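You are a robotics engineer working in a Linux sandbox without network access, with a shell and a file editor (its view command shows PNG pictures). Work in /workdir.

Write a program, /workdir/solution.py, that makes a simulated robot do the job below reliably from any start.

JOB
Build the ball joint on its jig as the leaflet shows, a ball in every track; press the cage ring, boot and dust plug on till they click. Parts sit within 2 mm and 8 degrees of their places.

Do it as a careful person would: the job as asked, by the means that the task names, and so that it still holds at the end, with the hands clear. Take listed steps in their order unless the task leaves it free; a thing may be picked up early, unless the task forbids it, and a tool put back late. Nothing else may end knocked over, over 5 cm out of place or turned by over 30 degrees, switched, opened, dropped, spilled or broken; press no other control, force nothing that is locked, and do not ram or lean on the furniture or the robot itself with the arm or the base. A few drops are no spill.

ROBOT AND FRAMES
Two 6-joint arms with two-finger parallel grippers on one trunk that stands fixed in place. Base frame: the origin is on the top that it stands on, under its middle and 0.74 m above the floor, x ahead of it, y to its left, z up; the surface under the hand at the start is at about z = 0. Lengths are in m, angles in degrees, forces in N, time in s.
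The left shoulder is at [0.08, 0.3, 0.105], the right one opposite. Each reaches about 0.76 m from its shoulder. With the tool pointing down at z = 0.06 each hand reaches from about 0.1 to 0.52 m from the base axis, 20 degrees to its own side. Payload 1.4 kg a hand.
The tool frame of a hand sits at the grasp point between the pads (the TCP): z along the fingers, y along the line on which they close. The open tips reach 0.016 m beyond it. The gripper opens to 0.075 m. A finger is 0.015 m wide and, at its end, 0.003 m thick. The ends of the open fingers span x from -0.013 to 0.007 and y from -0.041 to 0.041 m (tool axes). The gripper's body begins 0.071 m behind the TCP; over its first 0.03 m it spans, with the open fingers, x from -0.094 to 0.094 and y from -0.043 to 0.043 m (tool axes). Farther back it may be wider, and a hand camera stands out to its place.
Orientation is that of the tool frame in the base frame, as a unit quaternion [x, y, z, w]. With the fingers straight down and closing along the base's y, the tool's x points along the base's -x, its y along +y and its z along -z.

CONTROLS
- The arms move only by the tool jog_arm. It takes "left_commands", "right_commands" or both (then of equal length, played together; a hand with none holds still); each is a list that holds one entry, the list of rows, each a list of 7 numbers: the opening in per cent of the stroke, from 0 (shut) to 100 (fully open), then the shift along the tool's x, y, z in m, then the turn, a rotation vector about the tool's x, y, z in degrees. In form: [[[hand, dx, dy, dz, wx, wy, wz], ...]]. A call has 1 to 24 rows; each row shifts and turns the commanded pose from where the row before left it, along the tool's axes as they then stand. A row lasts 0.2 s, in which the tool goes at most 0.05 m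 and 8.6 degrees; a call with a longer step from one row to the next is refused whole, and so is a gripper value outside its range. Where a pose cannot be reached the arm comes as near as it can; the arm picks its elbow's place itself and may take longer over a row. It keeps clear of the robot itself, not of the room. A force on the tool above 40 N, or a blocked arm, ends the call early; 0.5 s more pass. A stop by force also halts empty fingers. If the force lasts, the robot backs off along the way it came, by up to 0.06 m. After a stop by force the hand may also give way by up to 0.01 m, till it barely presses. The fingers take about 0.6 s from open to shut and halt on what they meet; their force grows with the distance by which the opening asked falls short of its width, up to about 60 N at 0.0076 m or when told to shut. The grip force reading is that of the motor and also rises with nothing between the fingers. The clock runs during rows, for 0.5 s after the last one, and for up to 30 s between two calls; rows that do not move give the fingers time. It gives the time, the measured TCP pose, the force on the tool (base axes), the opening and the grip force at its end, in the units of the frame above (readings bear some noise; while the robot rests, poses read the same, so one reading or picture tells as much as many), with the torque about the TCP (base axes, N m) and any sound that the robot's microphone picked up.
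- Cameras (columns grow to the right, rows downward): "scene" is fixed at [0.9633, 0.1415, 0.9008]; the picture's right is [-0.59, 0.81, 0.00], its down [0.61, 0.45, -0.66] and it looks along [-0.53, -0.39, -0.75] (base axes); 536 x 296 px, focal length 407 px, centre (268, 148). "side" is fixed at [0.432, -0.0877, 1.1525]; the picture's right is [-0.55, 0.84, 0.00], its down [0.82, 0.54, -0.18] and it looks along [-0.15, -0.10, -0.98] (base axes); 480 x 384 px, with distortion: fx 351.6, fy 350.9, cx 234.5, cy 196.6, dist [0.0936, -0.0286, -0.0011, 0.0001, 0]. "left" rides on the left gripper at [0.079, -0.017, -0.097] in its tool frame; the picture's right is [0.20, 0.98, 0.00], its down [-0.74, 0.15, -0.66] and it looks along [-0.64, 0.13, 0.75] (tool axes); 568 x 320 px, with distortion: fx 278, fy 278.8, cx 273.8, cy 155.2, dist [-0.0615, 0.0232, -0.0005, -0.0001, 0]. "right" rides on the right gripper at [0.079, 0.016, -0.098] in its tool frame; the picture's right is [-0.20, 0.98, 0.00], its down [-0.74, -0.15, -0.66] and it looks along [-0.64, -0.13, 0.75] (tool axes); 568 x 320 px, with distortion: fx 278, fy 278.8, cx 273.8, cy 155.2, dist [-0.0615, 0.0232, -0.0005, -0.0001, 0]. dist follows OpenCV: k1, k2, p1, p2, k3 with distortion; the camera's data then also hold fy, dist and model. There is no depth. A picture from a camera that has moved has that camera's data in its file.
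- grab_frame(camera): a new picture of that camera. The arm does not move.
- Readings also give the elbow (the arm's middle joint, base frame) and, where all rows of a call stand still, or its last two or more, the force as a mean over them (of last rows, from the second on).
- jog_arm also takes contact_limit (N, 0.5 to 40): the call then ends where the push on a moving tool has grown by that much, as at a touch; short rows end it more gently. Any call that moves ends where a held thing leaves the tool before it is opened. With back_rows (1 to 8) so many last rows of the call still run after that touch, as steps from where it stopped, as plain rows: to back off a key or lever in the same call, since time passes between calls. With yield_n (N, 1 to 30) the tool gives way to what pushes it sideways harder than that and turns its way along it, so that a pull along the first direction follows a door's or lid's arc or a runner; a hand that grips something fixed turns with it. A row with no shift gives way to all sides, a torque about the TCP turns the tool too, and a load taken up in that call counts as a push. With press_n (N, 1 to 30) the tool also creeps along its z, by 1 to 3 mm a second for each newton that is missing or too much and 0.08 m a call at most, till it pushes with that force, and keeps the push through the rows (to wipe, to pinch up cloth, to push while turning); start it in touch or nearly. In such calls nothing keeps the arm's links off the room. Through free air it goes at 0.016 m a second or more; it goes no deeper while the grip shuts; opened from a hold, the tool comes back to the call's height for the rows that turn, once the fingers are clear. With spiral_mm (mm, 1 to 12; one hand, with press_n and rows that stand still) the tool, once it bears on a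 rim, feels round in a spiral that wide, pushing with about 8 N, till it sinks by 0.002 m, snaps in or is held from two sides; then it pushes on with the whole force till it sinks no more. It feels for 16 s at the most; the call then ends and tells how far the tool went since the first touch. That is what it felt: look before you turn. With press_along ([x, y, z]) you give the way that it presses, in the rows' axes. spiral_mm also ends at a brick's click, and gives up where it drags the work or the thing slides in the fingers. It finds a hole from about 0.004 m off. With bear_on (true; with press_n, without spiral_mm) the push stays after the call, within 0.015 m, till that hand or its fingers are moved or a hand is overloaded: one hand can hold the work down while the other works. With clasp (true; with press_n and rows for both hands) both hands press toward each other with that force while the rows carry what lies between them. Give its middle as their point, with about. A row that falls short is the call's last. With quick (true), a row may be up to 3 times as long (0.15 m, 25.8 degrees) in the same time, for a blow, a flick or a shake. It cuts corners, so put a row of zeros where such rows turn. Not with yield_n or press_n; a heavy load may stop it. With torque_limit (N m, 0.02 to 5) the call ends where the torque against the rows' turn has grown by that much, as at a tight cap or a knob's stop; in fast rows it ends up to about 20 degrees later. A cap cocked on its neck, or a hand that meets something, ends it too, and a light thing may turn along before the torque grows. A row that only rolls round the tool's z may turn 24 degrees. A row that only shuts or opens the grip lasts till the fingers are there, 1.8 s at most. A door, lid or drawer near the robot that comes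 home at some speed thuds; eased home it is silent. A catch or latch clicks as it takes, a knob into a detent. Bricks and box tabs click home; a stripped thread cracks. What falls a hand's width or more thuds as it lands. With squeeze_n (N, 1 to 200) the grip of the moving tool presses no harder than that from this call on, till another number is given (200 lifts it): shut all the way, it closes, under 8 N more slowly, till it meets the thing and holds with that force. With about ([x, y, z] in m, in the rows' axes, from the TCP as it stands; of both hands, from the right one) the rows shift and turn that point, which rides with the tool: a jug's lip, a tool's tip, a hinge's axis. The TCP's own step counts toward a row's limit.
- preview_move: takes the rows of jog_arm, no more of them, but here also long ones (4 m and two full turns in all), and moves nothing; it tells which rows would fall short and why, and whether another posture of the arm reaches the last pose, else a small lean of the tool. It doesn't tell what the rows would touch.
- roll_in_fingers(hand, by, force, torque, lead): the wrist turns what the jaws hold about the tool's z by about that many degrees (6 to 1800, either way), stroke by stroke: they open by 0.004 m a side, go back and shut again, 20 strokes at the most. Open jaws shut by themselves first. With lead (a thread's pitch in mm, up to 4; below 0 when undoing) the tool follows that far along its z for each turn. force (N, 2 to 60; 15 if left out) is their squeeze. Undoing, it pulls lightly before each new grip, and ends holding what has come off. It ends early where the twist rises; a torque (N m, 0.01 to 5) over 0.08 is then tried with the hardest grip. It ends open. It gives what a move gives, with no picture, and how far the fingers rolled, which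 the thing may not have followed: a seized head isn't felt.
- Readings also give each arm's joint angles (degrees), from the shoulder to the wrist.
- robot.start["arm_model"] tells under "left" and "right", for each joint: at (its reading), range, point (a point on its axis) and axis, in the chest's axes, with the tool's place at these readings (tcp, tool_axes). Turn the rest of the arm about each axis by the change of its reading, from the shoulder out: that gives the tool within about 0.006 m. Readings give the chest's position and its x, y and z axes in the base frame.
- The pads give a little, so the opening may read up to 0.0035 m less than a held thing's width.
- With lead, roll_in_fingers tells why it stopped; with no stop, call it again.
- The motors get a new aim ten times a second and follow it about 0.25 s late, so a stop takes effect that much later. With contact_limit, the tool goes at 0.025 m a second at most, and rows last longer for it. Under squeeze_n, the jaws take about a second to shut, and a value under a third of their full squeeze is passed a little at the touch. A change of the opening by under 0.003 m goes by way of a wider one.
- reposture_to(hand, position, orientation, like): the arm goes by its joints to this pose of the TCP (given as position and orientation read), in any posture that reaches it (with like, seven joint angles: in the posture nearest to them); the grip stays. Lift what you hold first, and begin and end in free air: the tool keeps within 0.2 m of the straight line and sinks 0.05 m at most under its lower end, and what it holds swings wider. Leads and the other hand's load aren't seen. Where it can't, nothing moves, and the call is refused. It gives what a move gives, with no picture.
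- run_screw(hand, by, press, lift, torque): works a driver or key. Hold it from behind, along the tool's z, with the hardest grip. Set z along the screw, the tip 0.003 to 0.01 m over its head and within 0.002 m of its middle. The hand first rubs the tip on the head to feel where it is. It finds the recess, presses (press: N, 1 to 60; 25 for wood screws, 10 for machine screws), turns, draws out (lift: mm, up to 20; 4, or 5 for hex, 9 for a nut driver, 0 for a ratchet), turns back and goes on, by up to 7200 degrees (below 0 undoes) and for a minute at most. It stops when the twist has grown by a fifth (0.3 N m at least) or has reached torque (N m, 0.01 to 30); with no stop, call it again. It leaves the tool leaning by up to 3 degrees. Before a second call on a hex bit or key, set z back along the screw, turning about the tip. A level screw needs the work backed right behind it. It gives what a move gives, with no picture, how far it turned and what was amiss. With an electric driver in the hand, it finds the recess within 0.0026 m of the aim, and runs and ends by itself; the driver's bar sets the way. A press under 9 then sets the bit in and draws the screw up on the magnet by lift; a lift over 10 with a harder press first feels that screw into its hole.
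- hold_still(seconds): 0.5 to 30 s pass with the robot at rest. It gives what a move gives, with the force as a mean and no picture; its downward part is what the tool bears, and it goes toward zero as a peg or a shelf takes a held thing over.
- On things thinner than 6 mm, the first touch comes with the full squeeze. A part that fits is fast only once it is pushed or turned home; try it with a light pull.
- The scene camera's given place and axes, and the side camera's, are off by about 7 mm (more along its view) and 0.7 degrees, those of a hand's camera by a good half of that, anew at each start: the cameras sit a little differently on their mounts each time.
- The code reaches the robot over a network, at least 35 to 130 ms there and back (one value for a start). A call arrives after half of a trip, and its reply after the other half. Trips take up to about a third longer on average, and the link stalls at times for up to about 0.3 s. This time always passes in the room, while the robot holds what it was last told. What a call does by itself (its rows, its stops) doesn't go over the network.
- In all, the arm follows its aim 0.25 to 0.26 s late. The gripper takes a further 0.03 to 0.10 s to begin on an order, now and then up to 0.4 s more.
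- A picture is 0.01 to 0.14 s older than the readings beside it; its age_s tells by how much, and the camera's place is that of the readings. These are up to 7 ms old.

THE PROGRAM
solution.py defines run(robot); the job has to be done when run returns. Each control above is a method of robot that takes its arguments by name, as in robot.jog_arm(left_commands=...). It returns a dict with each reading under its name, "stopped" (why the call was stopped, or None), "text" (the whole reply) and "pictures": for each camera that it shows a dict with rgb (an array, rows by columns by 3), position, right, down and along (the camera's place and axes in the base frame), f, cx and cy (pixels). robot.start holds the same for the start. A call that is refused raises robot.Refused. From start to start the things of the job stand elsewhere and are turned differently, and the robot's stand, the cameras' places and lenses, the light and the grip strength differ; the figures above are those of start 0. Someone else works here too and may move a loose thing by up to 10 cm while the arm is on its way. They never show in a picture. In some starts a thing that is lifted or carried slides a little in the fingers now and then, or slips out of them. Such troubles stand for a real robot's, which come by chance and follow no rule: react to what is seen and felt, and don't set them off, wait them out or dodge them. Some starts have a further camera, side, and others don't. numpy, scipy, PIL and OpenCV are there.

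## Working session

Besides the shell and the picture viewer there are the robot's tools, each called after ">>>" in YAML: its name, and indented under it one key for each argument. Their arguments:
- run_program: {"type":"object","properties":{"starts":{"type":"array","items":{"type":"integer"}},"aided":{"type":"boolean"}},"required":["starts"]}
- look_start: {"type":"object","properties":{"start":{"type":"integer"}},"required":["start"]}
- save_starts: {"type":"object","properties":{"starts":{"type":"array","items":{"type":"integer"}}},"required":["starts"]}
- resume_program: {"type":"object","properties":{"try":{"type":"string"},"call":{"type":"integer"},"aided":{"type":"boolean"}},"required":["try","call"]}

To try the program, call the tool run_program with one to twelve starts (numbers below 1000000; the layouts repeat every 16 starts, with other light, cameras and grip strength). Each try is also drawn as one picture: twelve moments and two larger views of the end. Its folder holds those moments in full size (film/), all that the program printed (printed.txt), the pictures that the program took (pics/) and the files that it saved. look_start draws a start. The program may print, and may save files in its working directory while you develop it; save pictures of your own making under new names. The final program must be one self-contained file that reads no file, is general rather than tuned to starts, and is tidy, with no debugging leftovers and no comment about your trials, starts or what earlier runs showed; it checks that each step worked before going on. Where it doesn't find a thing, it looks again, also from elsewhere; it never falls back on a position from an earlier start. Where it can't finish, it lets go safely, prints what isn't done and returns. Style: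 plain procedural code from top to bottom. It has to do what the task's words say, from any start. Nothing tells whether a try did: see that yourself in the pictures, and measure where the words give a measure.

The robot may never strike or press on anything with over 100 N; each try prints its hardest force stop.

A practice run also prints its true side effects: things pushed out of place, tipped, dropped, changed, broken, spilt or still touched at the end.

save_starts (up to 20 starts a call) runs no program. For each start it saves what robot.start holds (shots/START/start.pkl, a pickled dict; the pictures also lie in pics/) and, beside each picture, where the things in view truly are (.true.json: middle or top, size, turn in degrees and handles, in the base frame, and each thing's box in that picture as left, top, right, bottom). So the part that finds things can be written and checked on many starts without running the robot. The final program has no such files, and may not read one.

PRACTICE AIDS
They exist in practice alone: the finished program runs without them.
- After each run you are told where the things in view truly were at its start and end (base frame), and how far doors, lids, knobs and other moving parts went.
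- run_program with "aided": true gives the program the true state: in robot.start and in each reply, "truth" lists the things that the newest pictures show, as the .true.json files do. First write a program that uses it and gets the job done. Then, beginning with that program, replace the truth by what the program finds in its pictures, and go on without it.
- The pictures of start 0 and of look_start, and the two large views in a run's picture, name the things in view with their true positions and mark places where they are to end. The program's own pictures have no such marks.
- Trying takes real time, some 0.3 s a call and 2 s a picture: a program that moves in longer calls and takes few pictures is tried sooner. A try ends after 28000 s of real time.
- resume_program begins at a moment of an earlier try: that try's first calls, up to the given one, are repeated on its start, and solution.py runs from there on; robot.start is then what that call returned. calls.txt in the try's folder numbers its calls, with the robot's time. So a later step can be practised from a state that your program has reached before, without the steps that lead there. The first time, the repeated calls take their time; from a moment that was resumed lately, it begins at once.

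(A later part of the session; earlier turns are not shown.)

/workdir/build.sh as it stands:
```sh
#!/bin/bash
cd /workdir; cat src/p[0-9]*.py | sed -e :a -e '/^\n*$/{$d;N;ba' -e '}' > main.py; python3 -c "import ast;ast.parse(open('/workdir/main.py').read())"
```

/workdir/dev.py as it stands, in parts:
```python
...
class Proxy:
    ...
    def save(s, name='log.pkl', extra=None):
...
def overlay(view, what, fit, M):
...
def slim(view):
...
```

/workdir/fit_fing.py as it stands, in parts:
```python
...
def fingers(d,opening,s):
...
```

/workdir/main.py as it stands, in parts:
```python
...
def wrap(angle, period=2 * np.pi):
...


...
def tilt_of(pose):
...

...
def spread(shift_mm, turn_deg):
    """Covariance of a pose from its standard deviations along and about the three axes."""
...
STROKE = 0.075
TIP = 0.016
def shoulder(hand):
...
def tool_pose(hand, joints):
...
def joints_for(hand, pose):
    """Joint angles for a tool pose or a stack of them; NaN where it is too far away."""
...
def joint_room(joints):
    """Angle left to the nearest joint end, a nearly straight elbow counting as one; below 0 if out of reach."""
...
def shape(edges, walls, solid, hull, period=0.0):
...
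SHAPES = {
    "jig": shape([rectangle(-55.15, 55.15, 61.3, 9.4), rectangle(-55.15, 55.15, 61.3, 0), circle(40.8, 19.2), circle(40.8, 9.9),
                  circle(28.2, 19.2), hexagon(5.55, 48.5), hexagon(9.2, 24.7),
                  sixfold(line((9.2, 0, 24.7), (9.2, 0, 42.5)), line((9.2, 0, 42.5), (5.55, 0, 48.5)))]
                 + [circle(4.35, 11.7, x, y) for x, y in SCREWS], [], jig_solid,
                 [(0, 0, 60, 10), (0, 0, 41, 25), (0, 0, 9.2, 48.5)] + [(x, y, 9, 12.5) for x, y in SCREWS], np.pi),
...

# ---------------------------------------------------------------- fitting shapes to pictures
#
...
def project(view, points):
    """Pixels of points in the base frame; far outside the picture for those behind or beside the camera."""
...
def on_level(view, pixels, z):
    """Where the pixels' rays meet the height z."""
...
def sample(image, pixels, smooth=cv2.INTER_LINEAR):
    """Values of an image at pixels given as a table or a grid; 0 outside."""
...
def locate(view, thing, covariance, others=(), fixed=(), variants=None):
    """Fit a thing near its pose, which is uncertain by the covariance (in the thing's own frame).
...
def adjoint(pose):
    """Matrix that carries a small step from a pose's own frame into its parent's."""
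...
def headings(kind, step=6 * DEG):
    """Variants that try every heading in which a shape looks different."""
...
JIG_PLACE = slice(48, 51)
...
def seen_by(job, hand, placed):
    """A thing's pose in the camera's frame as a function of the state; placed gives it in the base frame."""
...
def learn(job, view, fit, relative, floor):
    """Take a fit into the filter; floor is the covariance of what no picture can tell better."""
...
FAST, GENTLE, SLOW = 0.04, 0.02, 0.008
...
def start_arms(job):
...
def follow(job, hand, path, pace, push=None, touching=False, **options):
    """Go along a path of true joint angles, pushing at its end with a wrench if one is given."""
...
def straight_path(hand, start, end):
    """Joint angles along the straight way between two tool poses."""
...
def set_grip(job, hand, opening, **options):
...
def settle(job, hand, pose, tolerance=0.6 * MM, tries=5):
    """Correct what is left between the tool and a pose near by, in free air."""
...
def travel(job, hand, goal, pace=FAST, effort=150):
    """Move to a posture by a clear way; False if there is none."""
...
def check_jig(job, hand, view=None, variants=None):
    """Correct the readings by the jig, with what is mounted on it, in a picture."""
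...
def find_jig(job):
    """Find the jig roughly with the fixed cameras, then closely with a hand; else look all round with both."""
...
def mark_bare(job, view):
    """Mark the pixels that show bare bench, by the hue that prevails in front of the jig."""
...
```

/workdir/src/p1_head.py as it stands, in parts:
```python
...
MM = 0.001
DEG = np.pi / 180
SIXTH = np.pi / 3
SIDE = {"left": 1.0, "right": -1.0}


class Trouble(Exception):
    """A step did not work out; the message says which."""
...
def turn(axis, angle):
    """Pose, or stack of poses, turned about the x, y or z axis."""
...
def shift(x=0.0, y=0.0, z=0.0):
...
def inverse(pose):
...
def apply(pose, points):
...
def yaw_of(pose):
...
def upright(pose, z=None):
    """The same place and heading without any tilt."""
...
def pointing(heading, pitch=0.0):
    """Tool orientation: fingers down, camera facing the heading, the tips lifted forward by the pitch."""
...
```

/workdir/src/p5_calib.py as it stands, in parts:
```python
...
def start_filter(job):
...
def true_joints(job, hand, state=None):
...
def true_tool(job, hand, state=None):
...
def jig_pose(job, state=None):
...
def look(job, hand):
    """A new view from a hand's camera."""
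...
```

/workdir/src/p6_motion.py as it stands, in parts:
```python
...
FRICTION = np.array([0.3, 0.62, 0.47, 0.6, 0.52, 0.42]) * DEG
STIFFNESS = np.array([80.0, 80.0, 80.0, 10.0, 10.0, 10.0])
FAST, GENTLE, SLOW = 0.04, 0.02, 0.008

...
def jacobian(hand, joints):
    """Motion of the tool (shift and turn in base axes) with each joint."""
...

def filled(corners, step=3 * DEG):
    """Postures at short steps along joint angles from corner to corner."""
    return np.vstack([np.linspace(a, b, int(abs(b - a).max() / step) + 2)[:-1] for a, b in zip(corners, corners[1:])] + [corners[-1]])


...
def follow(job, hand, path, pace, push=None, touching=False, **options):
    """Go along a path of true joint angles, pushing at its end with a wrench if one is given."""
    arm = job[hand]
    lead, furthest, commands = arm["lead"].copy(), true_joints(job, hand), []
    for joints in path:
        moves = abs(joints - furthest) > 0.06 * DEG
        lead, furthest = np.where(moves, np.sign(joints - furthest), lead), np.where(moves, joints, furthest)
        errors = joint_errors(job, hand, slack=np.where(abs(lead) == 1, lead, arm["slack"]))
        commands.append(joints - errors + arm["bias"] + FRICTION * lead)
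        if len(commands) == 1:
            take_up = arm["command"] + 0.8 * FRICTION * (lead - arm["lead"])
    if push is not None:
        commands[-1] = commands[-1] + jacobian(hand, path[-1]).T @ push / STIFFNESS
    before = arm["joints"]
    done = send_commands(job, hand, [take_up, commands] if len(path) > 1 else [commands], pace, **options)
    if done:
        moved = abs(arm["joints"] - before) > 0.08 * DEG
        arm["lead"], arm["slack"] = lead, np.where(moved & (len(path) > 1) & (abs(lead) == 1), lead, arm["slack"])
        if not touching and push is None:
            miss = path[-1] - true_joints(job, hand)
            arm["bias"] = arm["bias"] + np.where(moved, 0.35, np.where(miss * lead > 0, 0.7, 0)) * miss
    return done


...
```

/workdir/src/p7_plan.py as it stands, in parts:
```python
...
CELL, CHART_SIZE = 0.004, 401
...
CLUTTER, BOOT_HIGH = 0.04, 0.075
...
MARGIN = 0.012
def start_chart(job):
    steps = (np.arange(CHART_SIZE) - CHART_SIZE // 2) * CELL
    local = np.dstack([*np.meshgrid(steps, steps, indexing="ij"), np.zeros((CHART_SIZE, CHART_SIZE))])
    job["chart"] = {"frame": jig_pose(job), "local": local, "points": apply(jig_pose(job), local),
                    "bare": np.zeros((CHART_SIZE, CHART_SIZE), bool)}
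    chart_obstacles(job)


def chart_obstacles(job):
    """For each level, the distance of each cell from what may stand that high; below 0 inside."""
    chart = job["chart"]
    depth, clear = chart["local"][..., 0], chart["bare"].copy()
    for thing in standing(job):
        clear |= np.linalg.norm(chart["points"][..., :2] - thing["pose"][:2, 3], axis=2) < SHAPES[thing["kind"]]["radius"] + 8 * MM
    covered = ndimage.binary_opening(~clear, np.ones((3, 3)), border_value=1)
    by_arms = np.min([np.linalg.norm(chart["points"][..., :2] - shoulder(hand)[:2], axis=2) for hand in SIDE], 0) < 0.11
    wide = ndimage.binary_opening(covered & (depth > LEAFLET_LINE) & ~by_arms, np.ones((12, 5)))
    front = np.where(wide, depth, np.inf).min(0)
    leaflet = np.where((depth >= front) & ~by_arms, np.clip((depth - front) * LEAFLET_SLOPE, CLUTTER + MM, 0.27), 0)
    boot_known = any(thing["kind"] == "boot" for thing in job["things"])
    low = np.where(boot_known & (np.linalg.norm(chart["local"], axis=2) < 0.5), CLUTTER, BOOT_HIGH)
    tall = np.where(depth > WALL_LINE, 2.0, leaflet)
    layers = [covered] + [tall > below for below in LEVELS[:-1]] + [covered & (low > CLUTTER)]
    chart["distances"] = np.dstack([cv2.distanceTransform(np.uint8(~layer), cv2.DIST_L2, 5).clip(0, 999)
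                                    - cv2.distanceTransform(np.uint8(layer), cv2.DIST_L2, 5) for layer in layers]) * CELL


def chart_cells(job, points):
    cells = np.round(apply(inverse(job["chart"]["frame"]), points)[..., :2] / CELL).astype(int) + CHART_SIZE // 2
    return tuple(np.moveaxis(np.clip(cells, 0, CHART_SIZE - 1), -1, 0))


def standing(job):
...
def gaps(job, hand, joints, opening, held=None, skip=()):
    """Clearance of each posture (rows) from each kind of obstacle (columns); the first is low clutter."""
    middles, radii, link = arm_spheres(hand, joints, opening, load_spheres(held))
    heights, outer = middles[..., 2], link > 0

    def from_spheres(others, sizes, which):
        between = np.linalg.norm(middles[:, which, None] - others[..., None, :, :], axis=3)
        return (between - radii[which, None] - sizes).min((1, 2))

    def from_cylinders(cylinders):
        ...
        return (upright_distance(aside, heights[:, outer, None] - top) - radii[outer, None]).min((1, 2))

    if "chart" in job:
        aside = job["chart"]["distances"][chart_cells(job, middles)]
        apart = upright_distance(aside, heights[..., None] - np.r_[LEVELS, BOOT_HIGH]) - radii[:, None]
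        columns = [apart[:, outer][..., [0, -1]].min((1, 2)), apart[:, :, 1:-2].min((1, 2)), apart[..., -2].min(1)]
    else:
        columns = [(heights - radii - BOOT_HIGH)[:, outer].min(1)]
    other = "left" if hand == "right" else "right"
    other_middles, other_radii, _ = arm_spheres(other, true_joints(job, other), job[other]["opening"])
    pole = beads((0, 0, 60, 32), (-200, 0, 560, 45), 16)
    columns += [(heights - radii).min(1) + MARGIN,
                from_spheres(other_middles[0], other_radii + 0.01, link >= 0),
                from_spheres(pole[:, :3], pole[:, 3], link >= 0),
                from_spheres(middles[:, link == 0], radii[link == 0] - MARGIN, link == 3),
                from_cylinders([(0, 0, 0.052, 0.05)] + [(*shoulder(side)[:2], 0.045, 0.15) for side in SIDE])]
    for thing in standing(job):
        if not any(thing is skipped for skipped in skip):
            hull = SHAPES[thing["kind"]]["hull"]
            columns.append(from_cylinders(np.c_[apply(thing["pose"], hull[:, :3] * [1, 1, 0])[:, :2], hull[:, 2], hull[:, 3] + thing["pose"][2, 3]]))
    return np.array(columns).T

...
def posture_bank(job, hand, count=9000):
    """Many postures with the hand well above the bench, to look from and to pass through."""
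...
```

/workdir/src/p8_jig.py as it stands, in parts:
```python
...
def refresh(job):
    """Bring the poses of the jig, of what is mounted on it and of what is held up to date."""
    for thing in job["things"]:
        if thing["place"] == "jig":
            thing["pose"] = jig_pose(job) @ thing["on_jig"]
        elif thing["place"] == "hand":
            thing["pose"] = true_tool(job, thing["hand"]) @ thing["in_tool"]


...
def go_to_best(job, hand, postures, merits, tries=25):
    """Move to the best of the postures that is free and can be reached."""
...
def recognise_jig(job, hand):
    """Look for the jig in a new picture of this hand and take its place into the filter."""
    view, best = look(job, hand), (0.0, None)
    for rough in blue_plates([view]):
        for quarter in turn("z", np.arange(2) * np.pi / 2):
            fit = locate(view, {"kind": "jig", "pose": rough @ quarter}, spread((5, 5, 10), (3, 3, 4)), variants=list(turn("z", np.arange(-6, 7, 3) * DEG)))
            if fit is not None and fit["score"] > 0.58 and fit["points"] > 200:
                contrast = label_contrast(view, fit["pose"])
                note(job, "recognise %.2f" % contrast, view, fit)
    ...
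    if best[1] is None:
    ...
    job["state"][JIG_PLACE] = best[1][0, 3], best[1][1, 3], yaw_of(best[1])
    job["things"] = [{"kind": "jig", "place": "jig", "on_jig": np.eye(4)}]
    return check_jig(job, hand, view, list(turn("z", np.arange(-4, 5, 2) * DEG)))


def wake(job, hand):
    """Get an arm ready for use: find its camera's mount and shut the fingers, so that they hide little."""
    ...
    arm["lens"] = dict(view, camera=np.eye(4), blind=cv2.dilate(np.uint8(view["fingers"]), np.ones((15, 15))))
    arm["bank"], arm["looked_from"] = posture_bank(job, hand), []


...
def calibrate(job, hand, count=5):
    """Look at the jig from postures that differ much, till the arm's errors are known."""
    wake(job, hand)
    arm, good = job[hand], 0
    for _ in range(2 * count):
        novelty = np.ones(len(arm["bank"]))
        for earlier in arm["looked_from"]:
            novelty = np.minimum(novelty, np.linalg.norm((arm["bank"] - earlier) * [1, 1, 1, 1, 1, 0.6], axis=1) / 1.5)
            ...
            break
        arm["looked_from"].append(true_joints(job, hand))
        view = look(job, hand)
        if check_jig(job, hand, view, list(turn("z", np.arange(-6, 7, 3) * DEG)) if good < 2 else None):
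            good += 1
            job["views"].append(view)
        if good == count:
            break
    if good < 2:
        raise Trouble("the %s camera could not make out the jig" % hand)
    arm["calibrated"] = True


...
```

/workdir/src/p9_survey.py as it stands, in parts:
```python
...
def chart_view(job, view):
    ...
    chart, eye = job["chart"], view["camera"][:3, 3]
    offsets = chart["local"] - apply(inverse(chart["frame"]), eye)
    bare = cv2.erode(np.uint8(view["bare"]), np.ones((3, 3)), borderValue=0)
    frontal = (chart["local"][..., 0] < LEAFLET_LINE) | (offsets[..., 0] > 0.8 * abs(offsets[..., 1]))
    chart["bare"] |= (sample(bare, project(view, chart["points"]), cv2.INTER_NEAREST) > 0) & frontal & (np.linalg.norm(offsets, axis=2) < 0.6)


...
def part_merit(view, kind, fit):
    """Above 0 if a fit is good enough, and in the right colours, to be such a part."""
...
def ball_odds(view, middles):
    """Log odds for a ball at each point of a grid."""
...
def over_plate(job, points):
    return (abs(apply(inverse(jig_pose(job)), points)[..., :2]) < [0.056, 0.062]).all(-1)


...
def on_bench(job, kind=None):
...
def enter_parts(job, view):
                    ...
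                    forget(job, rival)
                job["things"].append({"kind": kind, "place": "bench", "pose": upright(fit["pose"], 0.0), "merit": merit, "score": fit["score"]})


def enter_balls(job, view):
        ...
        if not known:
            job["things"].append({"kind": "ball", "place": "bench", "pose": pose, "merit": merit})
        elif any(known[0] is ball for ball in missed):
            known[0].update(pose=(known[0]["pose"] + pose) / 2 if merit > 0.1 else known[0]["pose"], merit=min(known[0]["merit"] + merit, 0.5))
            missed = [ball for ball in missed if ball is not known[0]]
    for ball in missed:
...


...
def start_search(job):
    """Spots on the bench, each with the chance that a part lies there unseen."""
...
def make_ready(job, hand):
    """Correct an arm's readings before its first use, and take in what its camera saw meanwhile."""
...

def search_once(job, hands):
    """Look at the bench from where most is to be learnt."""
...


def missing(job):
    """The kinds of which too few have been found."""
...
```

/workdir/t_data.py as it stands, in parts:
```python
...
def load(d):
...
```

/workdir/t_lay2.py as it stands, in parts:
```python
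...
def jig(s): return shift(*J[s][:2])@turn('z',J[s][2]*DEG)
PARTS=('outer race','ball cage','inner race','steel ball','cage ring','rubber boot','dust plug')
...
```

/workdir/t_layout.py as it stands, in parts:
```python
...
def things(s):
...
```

```bash
cd /workdir && python3 - <<'EOF'
def sub(p,*pairs):
    s=open(p).read()
    for a,b in pairs:
        assert s.count(a)==1,(p,a,s.count(a))
        s=s.replace(a,b)
    open(p,'w').write(s)
open('ed.py','w').write('''def sub(p,*pairs):
    p='/workdir/src/'+p if '/' not in p else p
    s=open(p).read()
    for a,b in pairs:
        assert s.count(a)==1,(p,a,s.count(a))
        s=s.replace(a,b)
    open(p,'w').write(s)
''')
sub('src/p7_plan.py',
('''    job["chart"] = {"frame": jig_pose(job), "local": local, "points": apply(jig_pose(job), local),
                    "bare": np.zeros((CHART_SIZE, CHART_SIZE), bool)}
''','''    job["chart"] = {"local": local, "bare": np.zeros((CHART_SIZE, CHART_SIZE), bool)}
'''),
('''    chart = job["chart"]
    depth, clear = chart["local"][..., 0], chart["bare"].copy()
''','''    chart = job["chart"]
    depth, clear, points = chart["local"][..., 0], chart["bare"].copy(), apply(jig_pose(job), chart["local"])[..., :2]
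'''),
('np.linalg.norm(chart["points"][..., :2] - thing["pose"]','np.linalg.norm(points - thing["pose"]'),
('np.linalg.norm(chart["points"][..., :2] - shoulder','np.linalg.norm(points - shoulder'),
('inverse(job["chart"]["frame"])','inverse(jig_pose(job))'),
('''other_radii + 0.01, link''','''other_radii + (0.01 if "calibrated" in job[other] else 0.02), link'''),
('''    """Clearance of each posture (rows) from each kind of obstacle (columns); the first is low clutter."""''',
 '''    """Clearance of each posture (rows) from each obstacle (columns): low clutter, the other arm, then the rest."""'''),
('''    columns += [(heights - radii).min(1) + MARGIN,
                from_spheres(other_middles[0], other_radii + (0.01 if "calibrated" in job[other] else 0.02), link >= 0),
''','''    columns.insert(1, from_spheres(other_middles[0], other_radii + (0.01 if "calibrated" in job[other] else 0.02), link >= 0))
    columns += [(heights - radii).min(1) + MARGIN,
'''))
sub('src/p8_jig.py',
('''    """Bring the poses of the jig, of what is mounted on it and of what is held up to date."""
    for thing in job["things"]:
        if thing["place"] == "jig":
            thing["pose"] = jig_pose(job) @ thing["on_jig"]
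        elif thing["place"] == "hand":
            thing["pose"] = true_tool(job, thing["hand"]) @ thing["in_tool"]
''','''    """Bring the things' poses up to date; they are kept relative to the jig, or to the tool that holds them."""
    for thing in job["things"]:
        thing["pose"] = true_tool(job, thing["hand"]) @ thing["in_tool"] if thing["place"] == "hand" else jig_pose(job) @ thing["from_jig"]


def set_pose(job, thing, pose):
    thing.update(pose=pose, from_jig=inverse(jig_pose(job)) @ pose)
    return thing
'''),
('"on_jig": np.eye(4)','"from_jig": np.eye(4)'),
('''    """Look at the jig from postures that differ much, till the arm's errors are known."""
    wake(job, hand)
    arm, good = job[hand], 0
''','''    """Look at the jig from postures that differ much, till the arm's errors are known; gives the views."""
    wake(job, hand)
    arm, views, looked_from = job[hand], [], []
'''),
('for earlier in arm["looked_from"]','for earlier in looked_from'),
('arm["looked_from"].append','looked_from.append'),
('''    arm["bank"], arm["looked_from"] = posture_bank(job, hand), []''','''    arm["bank"] = posture_bank(job, hand)'''),
('''if good < 2 else None):
            good += 1
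            job["views"].append(view)
        if good == count:
            break
    if good < 2:
        raise Trouble("the %s camera could not make out the jig" % hand)
    arm["calibrated"] = True
''','''if len(views) < 2 else None):
            views.append((view, inverse(jig_pose(job))))
        if len(views) == count:
            break
    if len(views) < 2:
        raise Trouble("the %s camera could not make out the jig" % hand)
    arm["calibrated"] = True
    return [dict(view, camera=jig_pose(job) @ to_jig @ view["camera"], tool=jig_pose(job) @ to_jig @ view["tool"]) for view, to_jig in views]
'''))
sub('src/p9_survey.py',
('apply(inverse(chart["frame"]), eye)','apply(inverse(jig_pose(job)), eye)'),
('''    chart["bare"] |= (sample(bare, project(view, chart["points"]), cv2.INTER_NEAREST) > 0) & frontal & (np.linalg.norm(offsets, axis=2) < 0.6)
''','''    seen = sample(bare, project(view, apply(jig_pose(job), chart["local"])), cv2.INTER_NEAREST) > 0
    chart["bare"] |= seen & frontal & (np.linalg.norm(offsets, axis=2) < 0.6)
'''),
('''job["things"].append({"kind": kind, "place": "bench", "pose": upright(fit["pose"], 0.0), "merit": merit, "score": fit["score"]})''',
 '''part = {"kind": kind, "place": "bench", "merit": merit, "score": fit["score"]}
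                job["things"].append(set_pose(job, part, upright(fit["pose"], 0.0)))'''),
('''job["things"].append({"kind": "ball", "place": "bench", "pose": pose, "merit": merit})''',
 '''job["things"].append(set_pose(job, {"kind": "ball", "place": "bench", "merit": merit}, pose))'''),
('''            known[0].update(pose=(known[0]["pose"] + pose) / 2 if merit > 0.1 else known[0]["pose"], merit=min(known[0]["merit"] + merit, 0.5))
''','''            if merit > 0.1:
                set_pose(job, known[0], shift(*(known[0]["pose"] + pose)[:3, 3] / 2))
            known[0]["merit"] = min(known[0]["merit"] + merit, 0.5)
'''),
('''def search_once(''','''def park(job, hand):
    """Draw an arm in and up, away from the jig and from the other arm."""
    arm = job[hand]
    wake(job, hand)
    places = tool_pose(hand, arm["bank"])[:, :3, 3]
    away = np.minimum(np.linalg.norm(places - jig_pose(job)[:3, 3], axis=1), 0.32) + 0.5 * np.minimum(places[:, 1] * SIDE[hand], 0.45)
    merits = 1 + away + np.minimum(places[:, 2], 0.15) - np.maximum(np.linalg.norm(places - shoulder(hand), axis=1), 0.22)
    arm["parked"] = go_to_best(job, hand, arm["bank"], merits - 0.02 * abs(arm["bank"] - true_joints(job, hand)).max(1))


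def take_turn(job, hand, postures=None):
    """Make way for an arm: the other one is parked if it has been used or is near these postures."""
    other = OTHER[hand]
    in_the_way = postures is not None and gaps(job, hand, postures, STROKE)[:, 1].min() < 0.03
    if not job[other].get("parked") and (in_the_way or "calibrated" in job[other]):
        park(job, other)
    job[hand]["parked"] = False
    make_ready(job, hand)


def search_once('''))
sub('src/p1_head.py',('''SIDE = {"left": 1.0, "right": -1.0}
''','''SIDE = {"left": 1.0, "right": -1.0}
OTHER = {"left": "right", "right": "left"}
'''))
sub('src/p7_plan.py',('''    other = "left" if hand == "right" else "right"
''','''    other = OTHER[hand]
'''))
sub('src/p6_motion.py',
('''        commands.append(joints - errors + arm["bias"] + FRICTION * lead)
''','''        commands.append(joints - errors + arm["bias"] + FRICTION * lead + bending(hand, joints, weight(hand, joints, arm["held"])))
'''),
('''commands[-1] + jacobian(hand, path[-1]).T @ push / STIFFNESS''','''commands[-1] + bending(hand, path[-1], push)'''),
('''def filled(''','''def bending(hand, joints, wrench):
    """How far the joints' commands must lead for the tool to exert a wrench."""
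    return jacobian(hand, joints).T @ wrench / STIFFNESS if wrench.any() else 0.0


def weight(hand, joints, thing):
    """The wrench with which the tool holds a thing up."""
    if thing is None or not thing["borne"]:
        return np.zeros(6)
    force = np.array([0, 0, WEIGHTS.get(thing["kind"], 0.0)])
    return np.r_[force, np.cross(tool_pose(hand, joints)[:3, :3] @ thing["in_tool"][:3, 3], force)]


def filled('''),
('''FAST, GENTLE''','''WEIGHTS = {"outer race": 4.2, "inner race": 2.0, "boot": 0.8}
FAST, GENTLE'''))
EOF
mv src/p1_head.py src/p01_head.py; for n in 2_kin 3_shapes 4_vision 5_calib 6_motion 7_plan 8_jig 9_survey; do mv src/p$n.py src/p0$n.py; done
cat > src/p10_grasp.py <<'EOF'
# ---------------------------------------------------------------- choosing how to hold a part
#
# Per kind: height of the finger tips above the part's foot and width between the pads (mm),
# and the pitches of the tool that will do (degrees).

GRIPS = {"outer race": (10.0, 11.4, range(0, 41, 5)), "ball cage": (8.0, 55.7, range(-10, 46, 5)),
         "inner race": (22.5, 30.3, range(-10, 46, 5)), "ball": (2.5, 15.0, range(-30, 46, 5)),
         "cage ring": (4.5, 55.2, range(-10, 46, 5)), "boot": (52.0, 31.2, range(-10, 51, 5)),
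         "dust plug": (15.5, 14.8, range(-10, 46, 5))}
SPARE = 7 * MM


def grasps(kind):
    """Tool poses in a part's frame: (families, headings, 4, 4). A family differs only by the part's symmetry."""
    height, _, pitches = GRIPS[kind]
    depth = 0.45 * (SHAPES[kind]["height"] / MM - height)
    around = turn("z", np.pi / 2 + np.arange(0, 360, 60 if kind in ("outer race", "ball cage") else 15) * DEG)
    families = []
    for aside in (-33.8, 33.8) if kind == "outer race" else (0.0,):
        for pitch in np.array(pitches) * DEG:
            back = depth * (np.tan(min(41 * DEG - pitch, 50 * DEG)) - np.tan(pitch)) / 2 * (kind != "ball")
            tip = np.array([-back, aside, height + 6.6 * abs(np.sin(pitch)) * (0.6 if kind == "ball" else 1)]) * MM
            families.append(around @ shift(*tip) @ pointing(0, pitch) @ shift(0.7 * MM, 0, -TIP))
    return np.array(families)


def open_width(kind):
    return GRIPS[kind][1] * MM + 2 * SPARE


def pose_costs(job, hand, poses, rise, opening, skip=()):
    """How awkward it is to come down to each tool pose from that far above; infinite where it cannot be done."""
    flat = poses.reshape(-1, 4, 4)
    joints = joints_for(hand, np.array([shift(z=rise * part) @ flat for part in (0, 0.3, 1)]))
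    room, costs = joint_room(joints).min(0), np.full(len(flat), np.inf)
    fine = room > 3 * DEG
    if fine.any():
        apart = np.array([gaps(job, hand, level[fine], opening, skip=skip) for level in joints])
        clutter, solid = apart[..., 0].min(0), apart[..., 2:].min((0, 2))
        reach = np.linalg.norm(flat[fine, :2, 3] - shoulder(hand)[:2], axis=1)
        costs[fine] = ((np.arccos(-flat[fine, 2, 2]) / (25 * DEG)) ** 2 + 6 * DEG / room[fine] + (reach / 0.45) ** 2
                       + np.clip((0.008 - clutter) / 0.01, 0, 3) + np.where(solid > -0.7 * MM, 3 * MM / (solid.clip(0) + 2 * MM), np.inf)
                       + 3 * (apart[..., 2:4].min((0, 2)) < 0.02) + 0.5 * (joints[0, fine, 5] / np.pi) ** 2)
    return costs.reshape(poses.shape[:-2])


def pick_rise(thing):
    """How far above its grasp the tool first stops to look."""
    foot, kind = thing["pose"][2, 3], thing["kind"]
    return max(SHAPES[kind]["height"] + 0.02, CLUTTER + 0.015 - foot) - GRIPS[kind][0] * MM


def pick_costs(job, hand, thing):
    return pose_costs(job, hand, thing["pose"] @ grasps(thing["kind"]), pick_rise(thing), open_width(thing["kind"]), [thing])


# ---------------------------------------------------------------- where parts go
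#
# Per kind, heights of the part's foot on the jig (mm): where it sits, where it is let go,
# where it begins to meet the work, and where it passes over it.

HEIGHTS = {"outer race": (19.2, 19.2, 24.7, 57.0), "ball cage": (24.7, 38.2, 45.2, 57.0), "inner race": (24.7, 24.7, 48.5, 57.0),
           "ball": (27.7, 44.5, 45.2, 68.0), "cage ring": (43.0, 43.0, 45.2, 68.0), "boot": (38.0, 38.0, 45.2, 68.0),
           "dust plug": (97.0, 97.0, 108.0, 118.0)}
TRACK_RADIUS = 27.5 * MM


def mounted(job, kind=None):
    return [thing for thing in job["things"] if thing["place"] == "jig" and kind in (None, thing["kind"])]


def free_seats(job, kind):
    """Where such a part's foot belongs, relative to the jig, at the height 0."""
    base = upright(mounted(job, "outer race")[0]["from_jig"], 0.0) if mounted(job, "outer race") else np.eye(4)
    if kind == "ball":
        seats = base @ turn("z", (np.arange(6) + 0.5) * SIXTH) @ shift(TRACK_RADIUS)
        return [seat for seat in seats if all(np.linalg.norm((ball["from_jig"] - seat)[:2, 3]) > 0.01 for ball in mounted(job, "ball"))]
    if kind == "dust plug":
        return [upright(mounted(job, "boot")[0]["from_jig"], 0.0)]
    return [np.eye(4) if kind == "inner race" else base]


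def seat_costs(job, hand, kind, seat, holds):
    """Costs of letting a part go over a seat, for tool poses given in the part's frame."""
    _, loose, _, over = np.array(HEIGHTS[kind]) * MM
    return pose_costs(job, hand, jig_pose(job) @ seat @ shift(z=loose) @ holds, over - loose, GRIPS[kind][1] * MM + 6 * MM)


def family_costs(kind, costs):
    """The cost of each family of grasps at its best heading; a ball can be turned any way in the air."""
    return np.full(len(costs), costs.min()) if kind == "ball" else costs.min(1)


def hand_costs(job, hand):
    """It takes time to bring the other arm into play."""
    return 2.0 if "calibrated" not in job[hand] else 0.7 if job[hand].get("parked") else 0.0


def to_jig_costs(job, hand, kind):
    return np.min([family_costs(kind, seat_costs(job, hand, kind, seat, grasps(kind))) for seat in free_seats(job, kind)], 0)


def free_spots(job, kind):
    """Poses on bare bench with room all round for such a part."""
    room = job["chart"]["distances"][..., 0][chart_cells(job, job["spots"])]
    for thing in standing(job):
        room = np.minimum(room, np.linalg.norm(job["spots"] - thing["pose"][:3, 3], axis=1) - SHAPES[thing["kind"]]["radius"])
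    return [shift(*spot) for spot in job["spots"][room > SHAPES[kind]["radius"] + 0.03]]


def plan_move(job, thing, hands):
    """The hand and grasp with which to take a thing, and a spot on the bench if it must change hands or grasp there."""
    kind, plans = thing["kind"], []
    taking = {hand: pick_costs(job, hand, thing) + hand_costs(job, hand) for hand in hands}
    onward = {hand: to_jig_costs(job, hand, kind) for hand in SIDE}

    def consider(hand, costs, spot=None):
        best = np.unravel_index(costs.argmin(), costs.shape)
        plans.append((costs[best], hand, grasps(kind)[best], spot))

    for hand in hands:
        consider(hand, taking[hand] + onward[hand][:, None])
    if min(plan[0] for plan in plans) > 16:
        for hand in [hand for hand in hands if np.isfinite(taking[hand]).any()]:
            for second in [second for second in SIDE if np.isfinite(onward[second]).any()]:
                def stretch(spot):
                    return sum((np.linalg.norm(spot[:2, 3] - shoulder(side)[:2]) - 0.3) ** 2 for side in (hand, second))
                for spot in sorted(free_spots(job, kind), key=stretch)[:4]:
                    there = {side: pick_costs(job, side, dict(thing, pose=spot)) for side in (hand, second)}
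                    later = (there[second] + onward[second][:, None]).min() + 3
                    consider(hand, taking[hand] + family_costs(kind, there[hand])[:, None] + later, spot)
    cost, hand, grasp, spot = min(plans, key=lambda plan: plan[0])
    if not np.isfinite(cost):
        raise Trouble("no arm can take the %s where it lies" % kind)
    return hand, grasp, spot


EOF
./build.sh && cat > t_plan.py <<'EOF'
from t_lay2 import *
import time,sys
NAME={'steel ball':'ball','rubber boot':'boot'}
def fake(s):
    job={'things':[{'kind':'jig','place':'jig','from_jig':np.eye(4)}],'dice':np.random.default_rng(1)}; start_filter(job); P=jig(s); job['state'][JIG_PLACE]=P[0,3],P[1,3],yaw_of(P)
    for h in SIDE: job[h]=dict(joints=joints_for(h,shift(.4,.3*SIDE[h],.12)@pointing(0)),slack=np.zeros(6),opening=.075,held=None)
    refresh(job); start_chart(job); start_search(job); T=things(s); pts=apply(P,job['chart']['local']); bare=np.ones(pts.shape[:2],bool)
    for t in T:
        if t['name'] in PARTS: job['things'].append(set_pose(job,{'kind':NAME.get(t['name'],t['name']),'place':'bench','merit':1},shift(*t['centre'][:2],.01*(t['name']=='steel ball' and t['centre'][2]>.01))@turn('z',(t['yaw']+30)*DEG)))
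        else:
            l=apply(inverse(shift(*t['centre'][:2])@turn('z',t['yaw']*DEG)),pts); bare&=~(abs(l[...,:2])<np.array(t['size'][:2])/2+.004).all(2)
            if t['name']=='leaflet': bare&=~((abs(l[...,0])<t['size'][0]/2)&(job['chart']['local'][...,0]>apply(inverse(P),np.array(t['centre']))[0]))
    job['chart']['bare']=bare; chart_obstacles(job); return job
if __name__=='__main__':
  for s in range(16):
    job=fake(s); h=min(SIDE,key=lambda h:np.linalg.norm(jig(s)[:3,3]-shoulder(h))); job[h]['calibrated']=True; t0=time.time(); print(s,h,end=': ')
    for kind in ['outer race','ball cage','inner race']+['ball']*6+['cage ring','boot','dust plug']:
        c=sorted(on_bench(job,kind),key=lambda t:np.linalg.norm(t['pose'][:3,3]-shoulder(h)))
        if not c: continue
        t=c[0]
        try:
            hand,g,spot=plan_move(job,t,list(SIDE)); print('%s %s%.0f%s'%(kind[:1]+kind.split()[-1][:2],hand[0],-np.arcsin(g[2,0])/DEG,'' if spot is None else 'RELAY'),end=' ')
            job[hand].update(calibrated=True,parked=False); job[OTHER[hand]]['parked']=True
        except Trouble as e: print('FAIL',kind,end=' ')
        t.update(place='jig',from_jig=free_seats(job,kind)[0]@shift(z=HEIGHTS[kind][0]*MM)); refresh(job)
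    print('%.1fs'%(time.time()-t0),flush=True)
EOF
python3 t_plan.py
```

```text
0 right: ora r5 bca r5 ira r10 bba r15 bba r35 cri r5 bbo l15 dpl r10 2.5s
1 right: ora r5 bca r5 ira r5 bba r0 bba r0 bba r5 bba r5 bba r5 bba r5 cri r10 bbo r25 dpl r5 3.8s
2 left: ora l5 bca l5 ira l10 bba l-10 bba l0 bba l0 bba l5 bba l-25 bba l45 cri l5 bbo l10 dpl l5 3.8s
3 left: ora l0 bca l-5 ira l5 bba l0 bba l0 bba l5 bba l5 bba l10 bba l10 cri l5 bbo l5 dpl l10 3.8s
4 right: ora r0 bca r5 ira r5 bba r0 bba r0 bba r0 bba r5 bba r5 bba r5 cri r5 bbo r10 dpl r10 4.9s
5 left: ora l5 bca l5 ira l5 bba l5 bba l5 bba l5 cri l5 bbo l10 dpl l5 2.5s
6 left: ora l0 bca l20 ira l5 bba l0 bba l20 bba l0 bba l10 bba l5 bba l35 cri l5 bbo l5 dpl l5 4.0s
7 left: ora l5 bca l5 ira l5 bba l0 bba l0 bba l0 bba l5 bba l5 bba l-15 cri l5 bbo l10 dpl l5 3.8s
8 right: ora r5 bca r10 ira r5 bba r10 bba r10 bba r15 bba r20 bba r20 bba r45 cri r5 bbo l25 dpl l15 4.9s
9 left: ora l0 bca l5 ira l5 bba l0 bba l0 bba l5 bba l5 bba l5 bba l10 cri l5 bbo l15 dpl l5 4.5s
10 left: ora l5 bca l5 ira l5 bba l0 bba l5 bba l5 bba r0 bba r10 bba r10 cri l5 bbo r15 dpl l10 5.5s
11 left: ora l0 bca l5 ira l5 bba l0 bba l5 bba l5 bba l5 bba l10 bba l10 cri l5 bbo r25 dpl l10 4.8s
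12 left: ora l0 bca l5 ira l5 bba l5 bba l-10 bba l15 bba l30 bba l25 bba r10 cri r10 bbo r15 dpl l10 5.6s
13 left: ora l0 bca l5 ira l5 bba l5 bba l5 bba l0 bba l5 bba l10 bba l30 cri l5 bbo l5 dpl l5 4.9s
14 right: ora r0 bca r5 ira r5 bba r-15 bba r0 bba r5 bba r5 bba r10 bba r10 cri r5 bbo r5 dpl r5 4.7s
15 right: ora r5 bca r5 ira r20 bba r5 bba r10 bba r15 bba l25 bba r40 bba r40 cri r5 bbo l10 dpl r10 5.0s
```

```bash
cd /workdir && cat > src/p11_take.py <<'EOF'
# ---------------------------------------------------------------- taking a part

def others_than(job, thing):
    return [other for other in job["things"] if other is not thing and other.get("merit", 1) > SURE * (other["kind"] == "ball")]


def relocate_ball(job, view, ball, reach):
    """Find a ball near where it is thought to be, on the bench or on a plate."""
    steps = np.arange(-reach, reach, 0.7 * MM)
    around = ball["pose"][:3, 3] + np.dstack([*np.meshgrid(steps, steps), np.full((len(steps),) * 2, BALL)])
    pixels, best = project(view, around), (-np.inf,)
    for foot in (0.0, PLATE):
        middles = on_level(view, pixels, foot + BALL).reshape(around.shape)
        odds = ball_odds(view, middles) - 20 * (over_plate(job, middles) & (foot == 0)) - 1.5 * (foot != ball["pose"][2, 3].round(2))
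        best = max(best, (odds.max(), *middles.reshape(-1, 3)[odds.argmax()]))
    fit = locate(view, dict(ball, pose=shift(*best[1:]) @ shift(z=-BALL)), spread((1, 1, 1), 0.01), others_than(job, ball))
    note(job, "ball %.1f" % best[0], view, fit)
    if best[0] < -1.5 or fit is None:
        return False
    middle = on_level(view, project(view, apply(fit["pose"], [[0, 0, BALL]])), best[3])[0]
    set_pose(job, ball, shift(*middle) @ shift(z=-BALL))
    return True


def relocate(job, view, thing, reach):
    """Find a thing anew within that reach of its place, and correct the arm's height by it."""
    refresh(job)
    mark_bare(job, view)
    kind, others = thing["kind"], others_than(job, thing)
    if kind == "ball":
        return relocate_ball(job, view, thing, reach)
    variants = headings(kind, 7.5 * DEG) if reach > 8 * MM else None
    fit = locate(view, thing, spread((reach / MM / 2.5, reach / MM / 2.5, 3), (0.7, 0.7, 4)), others, variants=variants)
    note(job, kind, view, fit)
    if part_merit(view, kind, fit) <= 0:
        return False
    in_camera, level = inverse(view["camera"]) @ fit["pose"], upright(fit["pose"], 0.0)
    learn(job, view, fit, seen_by(job, view["hand"], lambda state: level), spread((40, 40, 0.6), (0.5, 0.5, 30)))
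    refresh(job)
    fit = locate(view, dict(thing, pose=upright(view["camera"] @ in_camera, 0.0)), spread((1.5, 1.5, 0.3), (0.15, 0.15, 2)), others)
    if fit is None:
        return False
    set_pose(job, thing, upright(fit["pose"], 0.0) if SHAPES[kind]["period"] else shift(*fit["pose"][:2, 3]) @ turn("z", yaw_of(thing["pose"])))
    return True


def go_straight(job, hand, pose, pace, **options):
    path = straight_path(hand, true_tool(job, hand), pose)
    if joint_room(path).min() < 0:
        raise Trouble("a pose is out of the %s arm's reach" % hand)
    done = follow(job, hand, path, pace, **options)
    refresh(job)
    return done


def holds(job, hand, kind):
    """Whether the fingers stand as far apart as that part is wide."""
    return -5.0 < job[hand]["opening"] / MM - GRIPS[kind][1] < 2.0


def check_held(job, hand, view):
    """Find how a held part sits in the fingers."""
    thing = job[hand]["held"]
    if not holds(job, hand, thing["kind"]):
        return False
    refresh(job)
    to_thing = adjoint(inverse(thing["in_tool"]) @ shift(z=TIP / 2))
    for size in (1, 3):
        doubt = to_thing @ spread((1.5 * size, 0.3, 1.5 * size), (0.4 * size, 1.5 * size, 1.5 * size)) @ to_thing.T
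        fit = locate(view, thing, spread(2 * size, 0.01) if thing["kind"] == "ball" else doubt)
        note(job, "held " + thing["kind"], view, fit)
        if fit is not None and fit["score"] > 0.4:
            thing["in_tool"] = inverse(view["tool"]) @ fit["pose"]
            refresh(job)
            return True
    return False


def take(job, thing, hands):
    """Take a thing off the bench. Gives the hand and the plan's spot, or None if the thing got away."""
    kind = thing["kind"]
    for _ in range(4):
        hand, grasp, spot = plan_move(job, thing, hands)
        planned = thing["pose"]
        above = joints_for(hand, shift(z=pick_rise(thing)) @ planned @ grasp)
        take_turn(job, hand, above[None])
        refresh(job)
        set_grip(job, hand, open_width(kind))
        if not travel(job, hand, above):
            raise Trouble("there is no clear way to the %s" % kind)
        view = look(job, hand)
        if not relocate(job, view, thing, 0.022):
            return None
        moved = inverse(planned) @ thing["pose"]
        if np.linalg.norm(moved[:3, 3]) < 0.012 and abs(yaw_of(moved)) < 15 * DEG:
            break
    low = max(SHAPES[kind]["height"] + 5 * MM - GRIPS[kind][0] * MM, 0.015)
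    go_straight(job, hand, shift(z=low) @ thing["pose"] @ grasp, GENTLE)
    if not relocate(job, look(job, hand), thing, 6 * MM):
        return None
    go_straight(job, hand, thing["pose"] @ grasp, SLOW)
    settle(job, hand, thing["pose"] @ grasp, 1.2 * MM, 2)
    note(job, "at grasp", look(job, hand), None)
    set_grip(job, hand, 0.0)
    in_tool = inverse(true_tool(job, hand)) @ thing["pose"]
    nominal = inverse(grasp)
    in_tool = shift(in_tool[0, 3], nominal[1, 3], in_tool[2, 3]) @ inverse(shift(*nominal[:3, 3])) @ nominal
    thing.update(place="hand", hand=hand, in_tool=in_tool, borne=True)
    job[hand]["held"] = thing
    go_straight(job, hand, shift(z=0.025) @ true_tool(job, hand), SLOW)
    if not check_held(job, hand, look(job, hand)):
        raise Trouble("not held")
    return hand, spot


EOF
cat > src/p12_place.py <<'EOF'
# ---------------------------------------------------------------- putting a part in its place

def choose_seat(job, hand):
    """The seat, turned within the part's symmetry, that is easiest to reach with the part as it is held."""
    thing = job[hand]["held"]
    kind, hold = thing["kind"], inverse(thing["in_tool"])
    turns = turn("z", np.arange(0, 2 * np.pi - 1e-6, SHAPES[kind]["period"] or 15 * DEG))
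    if kind == "ball":
        middle = apply(thing["in_tool"], [0, 0, BALL])
        turns = shift(z=BALL) @ grasps(kind).reshape(-1, 4, 4) * [1, 1, 1, 0] + np.diag([0, 0, 0, 1.0])
        turns = shift(z=BALL) @ turns @ shift(*-middle) @ thing["in_tool"]
    choices = [(seat_costs(job, hand, kind, seat, turns @ hold), seat) for seat in free_seats(job, kind)]
    costs, seat = min(choices, key=lambda choice: choice[0].min())
    if not np.isfinite(costs.min()):
        raise Trouble("the %s arm cannot bring the %s to its seat" % (hand, kind))
    thing["in_tool"] = thing["in_tool"] @ inverse(turns[costs.argmin()]) if kind == "ball" else thing["in_tool"]
    return seat if kind == "ball" else seat @ turns[costs.argmin()]


def tool_for(job, hand, seat, height):
    """The tool's pose with the held part's foot that high over its seat."""
    return jig_pose(job) @ seat @ shift(z=height) @ inverse(job[hand]["held"]["in_tool"])


def off_seat(job, hand, seat):
    """The held part's pose relative to its seat."""
    return inverse(jig_pose(job) @ seat) @ true_tool(job, hand) @ job[hand]["held"]["in_tool"]


def check_both(job, hand):
    view = look(job, hand)
    if not check_held(job, hand, view):
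        raise Trouble("lost from the hand")
    return check_jig(job, hand, view)


def line_up(job, hand, seat, height, tolerance):
    """Bring the held part over its seat, looking at both, till it is within the tolerance."""
    for _ in range(4):
        go_straight(job, hand, tool_for(job, hand, seat, height), SLOW)
        settle(job, hand, tool_for(job, hand, seat, height), tolerance)
        seen = check_both(job, hand)
        off = off_seat(job, hand, seat)
        note(job, "off %s %.1f tilt %.1f" % (off[:3, 3] / MM, yaw_of(off) / DEG, tilt_of(off) / DEG), None, None)
        if seen and np.linalg.norm(off[:2, 3]) < 1.3 * tolerance and tilt_of(off) < 1.5 * DEG:
            return


def let_go(job, hand, rise):
    """Open the fingers a little and lift them away."""
    thing = job[hand]["held"]
    set_grip(job, hand, GRIPS[thing["kind"]][1] * MM + 6 * MM)
    job[hand]["held"] = None
    thing["place"] = "jig"
    go_straight(job, hand, shift(z=rise) @ true_tool(job, hand), SLOW)


def mount_part(job, hand):
    thing = job[hand]["held"]
    kind = thing["kind"]
    sits, loose, meets, over = np.array(HEIGHTS[kind]) * MM
    seat = choose_seat(job, hand)
    if not travel(job, hand, joints_for(hand, tool_for(job, hand, seat, over)), GENTLE):
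        raise Trouble("there is no clear way to the jig")
    check_both(job, hand)
    settle(job, hand, tool_for(job, hand, seat, over), 2 * MM)
    line_up(job, hand, seat, meets + 3 * MM, 1.5 * MM if kind == "ball" else 0.6 * MM)
    if loose == sits:
        thing["borne"] = False
    go_straight(job, hand, tool_for(job, hand, seat, loose), SLOW, push=np.array([0, 0, -3.0 * (loose == sits), 0, 0, 0]))
    off = off_seat(job, hand, seat)
    note(job, "down %s %.1f tilt %.1f" % (off[:3, 3] / MM, yaw_of(off) / DEG, tilt_of(off) / DEG), look(job, hand), None)
    thing["from_jig"] = seat @ shift(z=sits)
    let_go(job, hand, over - loose)
    view = look(job, hand)
    check_jig(job, hand, view)
    note(job, "mounted", view, locate(view, thing, spread((1, 1, 2), (1, 1, 3)), others_than(job, thing)))


EOF
cat > dev2.py <<'EOF'
"""dev run wrapper: logging, notes, pickled job for resuming"""
import sys,pickle,traceback,time,numpy as np,main as M,dev
from main import *
NAME={'steel ball':'ball','rubber boot':'boot'}
def wrap_run(robot,body,resume=None):
    R=dev.Proxy(robot); notes=[]; sys.stdout=open('out.txt','w',buffering=1); snaps={}
    if resume:
        src,n=resume; job=pickle.load(open('/workdir/runs/%s/snaps.pkl'%src,'rb'))[n]; job=pickle.loads(job); base=n
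    else: job={'things':[],'dice':np.random.default_rng(1)}; base=0
    def truth(kind,pose):
        T=[t for t in (R.truth or []) if NAME.get(t['name'],t['name'])==kind]
        if not T: return ''
        c=apply(pose,[0,0,SHAPES[kind]['height']/2]); t=min(T,key=lambda t:np.linalg.norm(t['centre']-c))
        return 'TRUE c %s d %s yaw %.1f tilt %s'%(np.array(t['centre'])/MM,(c-t['centre'])/MM,wrap(t['yaw']+30,60),t['tilt'])
    def note(what,view=None,fit=None):
        k=what.replace('held ','').split(' ')[0:2]; kind=next((x for x in (' '.join(k),k[0]) if x in SHAPES),None)
        print(base+len(R.log),'#%d'%len(notes) if view else '',what,'' if fit is None else '%.2f %d %s y%.1f t%.1f %s'%(fit['score'],fit['points'],fit['pose'][:3,3]/MM,wrap(yaw_of(fit['pose'])/DEG,60),tilt_of(fit['pose'])/DEG,truth(kind,fit['pose']) if kind else ''))
        if view: notes.append((what,dev.slim(view),fit))
    def snap(label):
        n=base+len(R.log); snaps[n]=pickle.dumps({k:v for k,v in job.items() if k not in('robot','note','snap')}); print('SNAP',n,label,'clock',R.log[-1][2].get('clock') if R.log else None)
    job.update(robot=R,note=note,snap=snap)
    try: body(job)
    except Exception: traceback.print_exc(file=sys.stdout); print(traceback.format_exc()[-300:],file=sys.__stdout__)
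    finally:
        pickle.dump(snaps,open('snaps.pkl','wb')); pickle.dump(notes,open('notes.pkl','wb'))
        R.log=[(n,k,{a:b for a,b in r.items() if a!='pictures'}) for n,k,r in R.log]; R.save()
EOF
cat > show.py <<'EOF'
"""show.py RUN ids... : overlay montage of notes (crop with c=)"""
import sys,pickle,glob,cv2,numpy as np,main as M,dev
d=glob.glob('/workdir/runs/%s*'%sys.argv[1])[0]; N=pickle.load(open(d+'/notes.pkl','rb')); ims=[]; o=dict(a.split('=') for a in sys.argv[2:] if '=' in a)
for a in [a for a in sys.argv[2:] if '=' not in a]:
    what,v,fit=N[int(a.rstrip('r'))]; im=dev.overlay(v,what,None if a.endswith('r') else fit,M)
    if 'full' not in o:
        c=(M.project(v,M.apply(v['tool'],[0,0,.03]))*2); c=np.array([1136,640])-c; r=int(o.get('r',200)); im=cv2.getRectSubPix(im,(2*r,2*r),(float(c[0]),float(c[1])))
        im=cv2.resize(im,(int(o.get('s',400)),)*2,interpolation=cv2.INTER_AREA if 2*r>int(o.get('s',400)) else cv2.INTER_CUBIC)
    else: im=cv2.resize(im,None,fx=float(o['full']),fy=float(o['full']),interpolation=cv2.INTER_AREA)
    cv2.putText(im,a+' '+what[:22],(3,14),0,.5,(255,255,0),1); ims.append(im)
n=int(o.get('n',4 if 'full' not in o else 2)); n=min(n,len(ims)); ims+=[ims[0]*0]*(-len(ims)%n)
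cv2.imwrite('/workdir/tmp/m1.png',np.vstack([np.hstack(ims[i:i+n]) for i in range(0,len(ims),n)])[...,::-1])
EOF
cat > solution.py <<'EOF'
import sys; sys.path.insert(0,'/workdir')
from main import *
import dev2
def body(job):
    start_filter(job); start_arms(job)
    hand=find_jig(job); start_chart(job); start_search(job); take_turn(job,hand)
    for k in range(8):
        print('missing',missing(job))
        if not missing(job): break
        search_once(job,[hand])
    for t in job['things'][1:]: job['note'](t['kind']+' merit %.2f'%t['merit'],None,dict(pose=t['pose'],score=t.get('score',0),points=0))
    for kind in ['outer race','ball cage','inner race','ball','ball']:
        job['snap'](kind)
        thing=max(on_bench(job,kind),key=lambda t:t['merit'])
        h,spot=take(job,thing,list(SIDE)); job['snap']('held'); mount_part(job,h)
    job['snap']('end')
def run(robot): dev2.wrap_run(robot,body)
EOF
./build.sh
```

```text
(no output)
```

>>> run_program:
  starts: [7]
  aided: true

```text
start 7: the program ran to its end; ended at 81 s after 69 calls; force stops 0; side effects: bj cage is still touched; picture: runs/010_start7/film.png
truly, at the start (base frame, m): outer race middle [0.258, 0.452, 0.013], turned -5.0 degrees; ball cage middle [0.38, 0.516, 0.009], turned -9.0 degrees; inner race middle [0.404, 0.344, 0.017], turned 54.0 degrees; steel ball middle [0.449, 0.264, 0.008], turned -4.0 degrees; steel ball middle [0.418, 0.208, 0.008], turned 44.0 degrees; steel ball middle [0.138, 0.19, 0.008], turned -116.0 degrees; steel ball middle [0.191, 0.128, 0.008], turned -89.0 degrees; steel ball middle [0.257, 0.369, 0.008], turned 18.0 degrees; steel ball middle [0.146, -0.018, 0.008], turned 13.0 degrees; cage ring middle [0.13, 0.103,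 0.006], turned 173.0 degrees; rubber boot middle [0.411, 0.018, 0.035], turned 155.0 degrees; dust plug middle [0.165, 0.242, 0.015], turned -37.0 degrees; stepped jaw middle [0.383, -0.119, 0.012], turned -87.0 degrees; stepped jaw middle [0.327, -0.119, 0.012], turned -96.0 degrees; leaflet middle [0.617, -0.4, 0.133], turned -90.0 degrees; leaflet middle [0.596, 0.145, 0.133], turned -93.0 degrees
truly, at the end (base frame, m): outer race middle [0.283, 0.27, 0.033], turned -30.0 degrees; ball cage middle [0.38, 0.516, 0.03], turned -9.0 degrees; inner race middle [0.404, 0.344, 0.017], turned 54.0 degrees; steel ball middle [0.418, 0.208, 0.008], turned 44.0 degrees; steel ball middle [0.138, 0.19, 0.008], turned -116.0 degrees; steel ball middle [0.191, 0.128, 0.008], turned -89.0 degrees; steel ball middle [0.257, 0.369, 0.008], turned 18.0 degrees; steel ball middle [0.146, -0.018, 0.008], turned 13.0 degrees; cage ring middle [0.13, 0.103, 0.006], turned 173.0 degrees; rubber boot middle [0.411, 0.018, 0.035], turned 155.0 degrees; dust plug middle [0.165, 0.242, 0.015], turned -37.0 degrees; stepped jaw middle [0.383, -0.119, 0.012], turned -87.0 degrees; stepped jaw middle [0.327, -0.119, 0.012], turned -96.0 degrees; leaflet middle [0.617, -0.4, 0.133], turned -90.0 degrees; stepped jaw middle [0.267, -0.119, 0.012], turned -86.0 degrees; thumb nut middle [0.253, 0.745, 0.007], turned -180.0 degrees
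~~~~~~~~^^^^^^^
  File "/workdir/main.py", line 1782, in mount_part
    seat = choose_seat(job, hand)
  File "/workdir/main.py", line 1735, in choose_seat
    raise Trouble("the %s arm cannot bring the %s to its seat" % (hand, kind))
main.Trouble: the left arm cannot bring the ball cage to its seat
```

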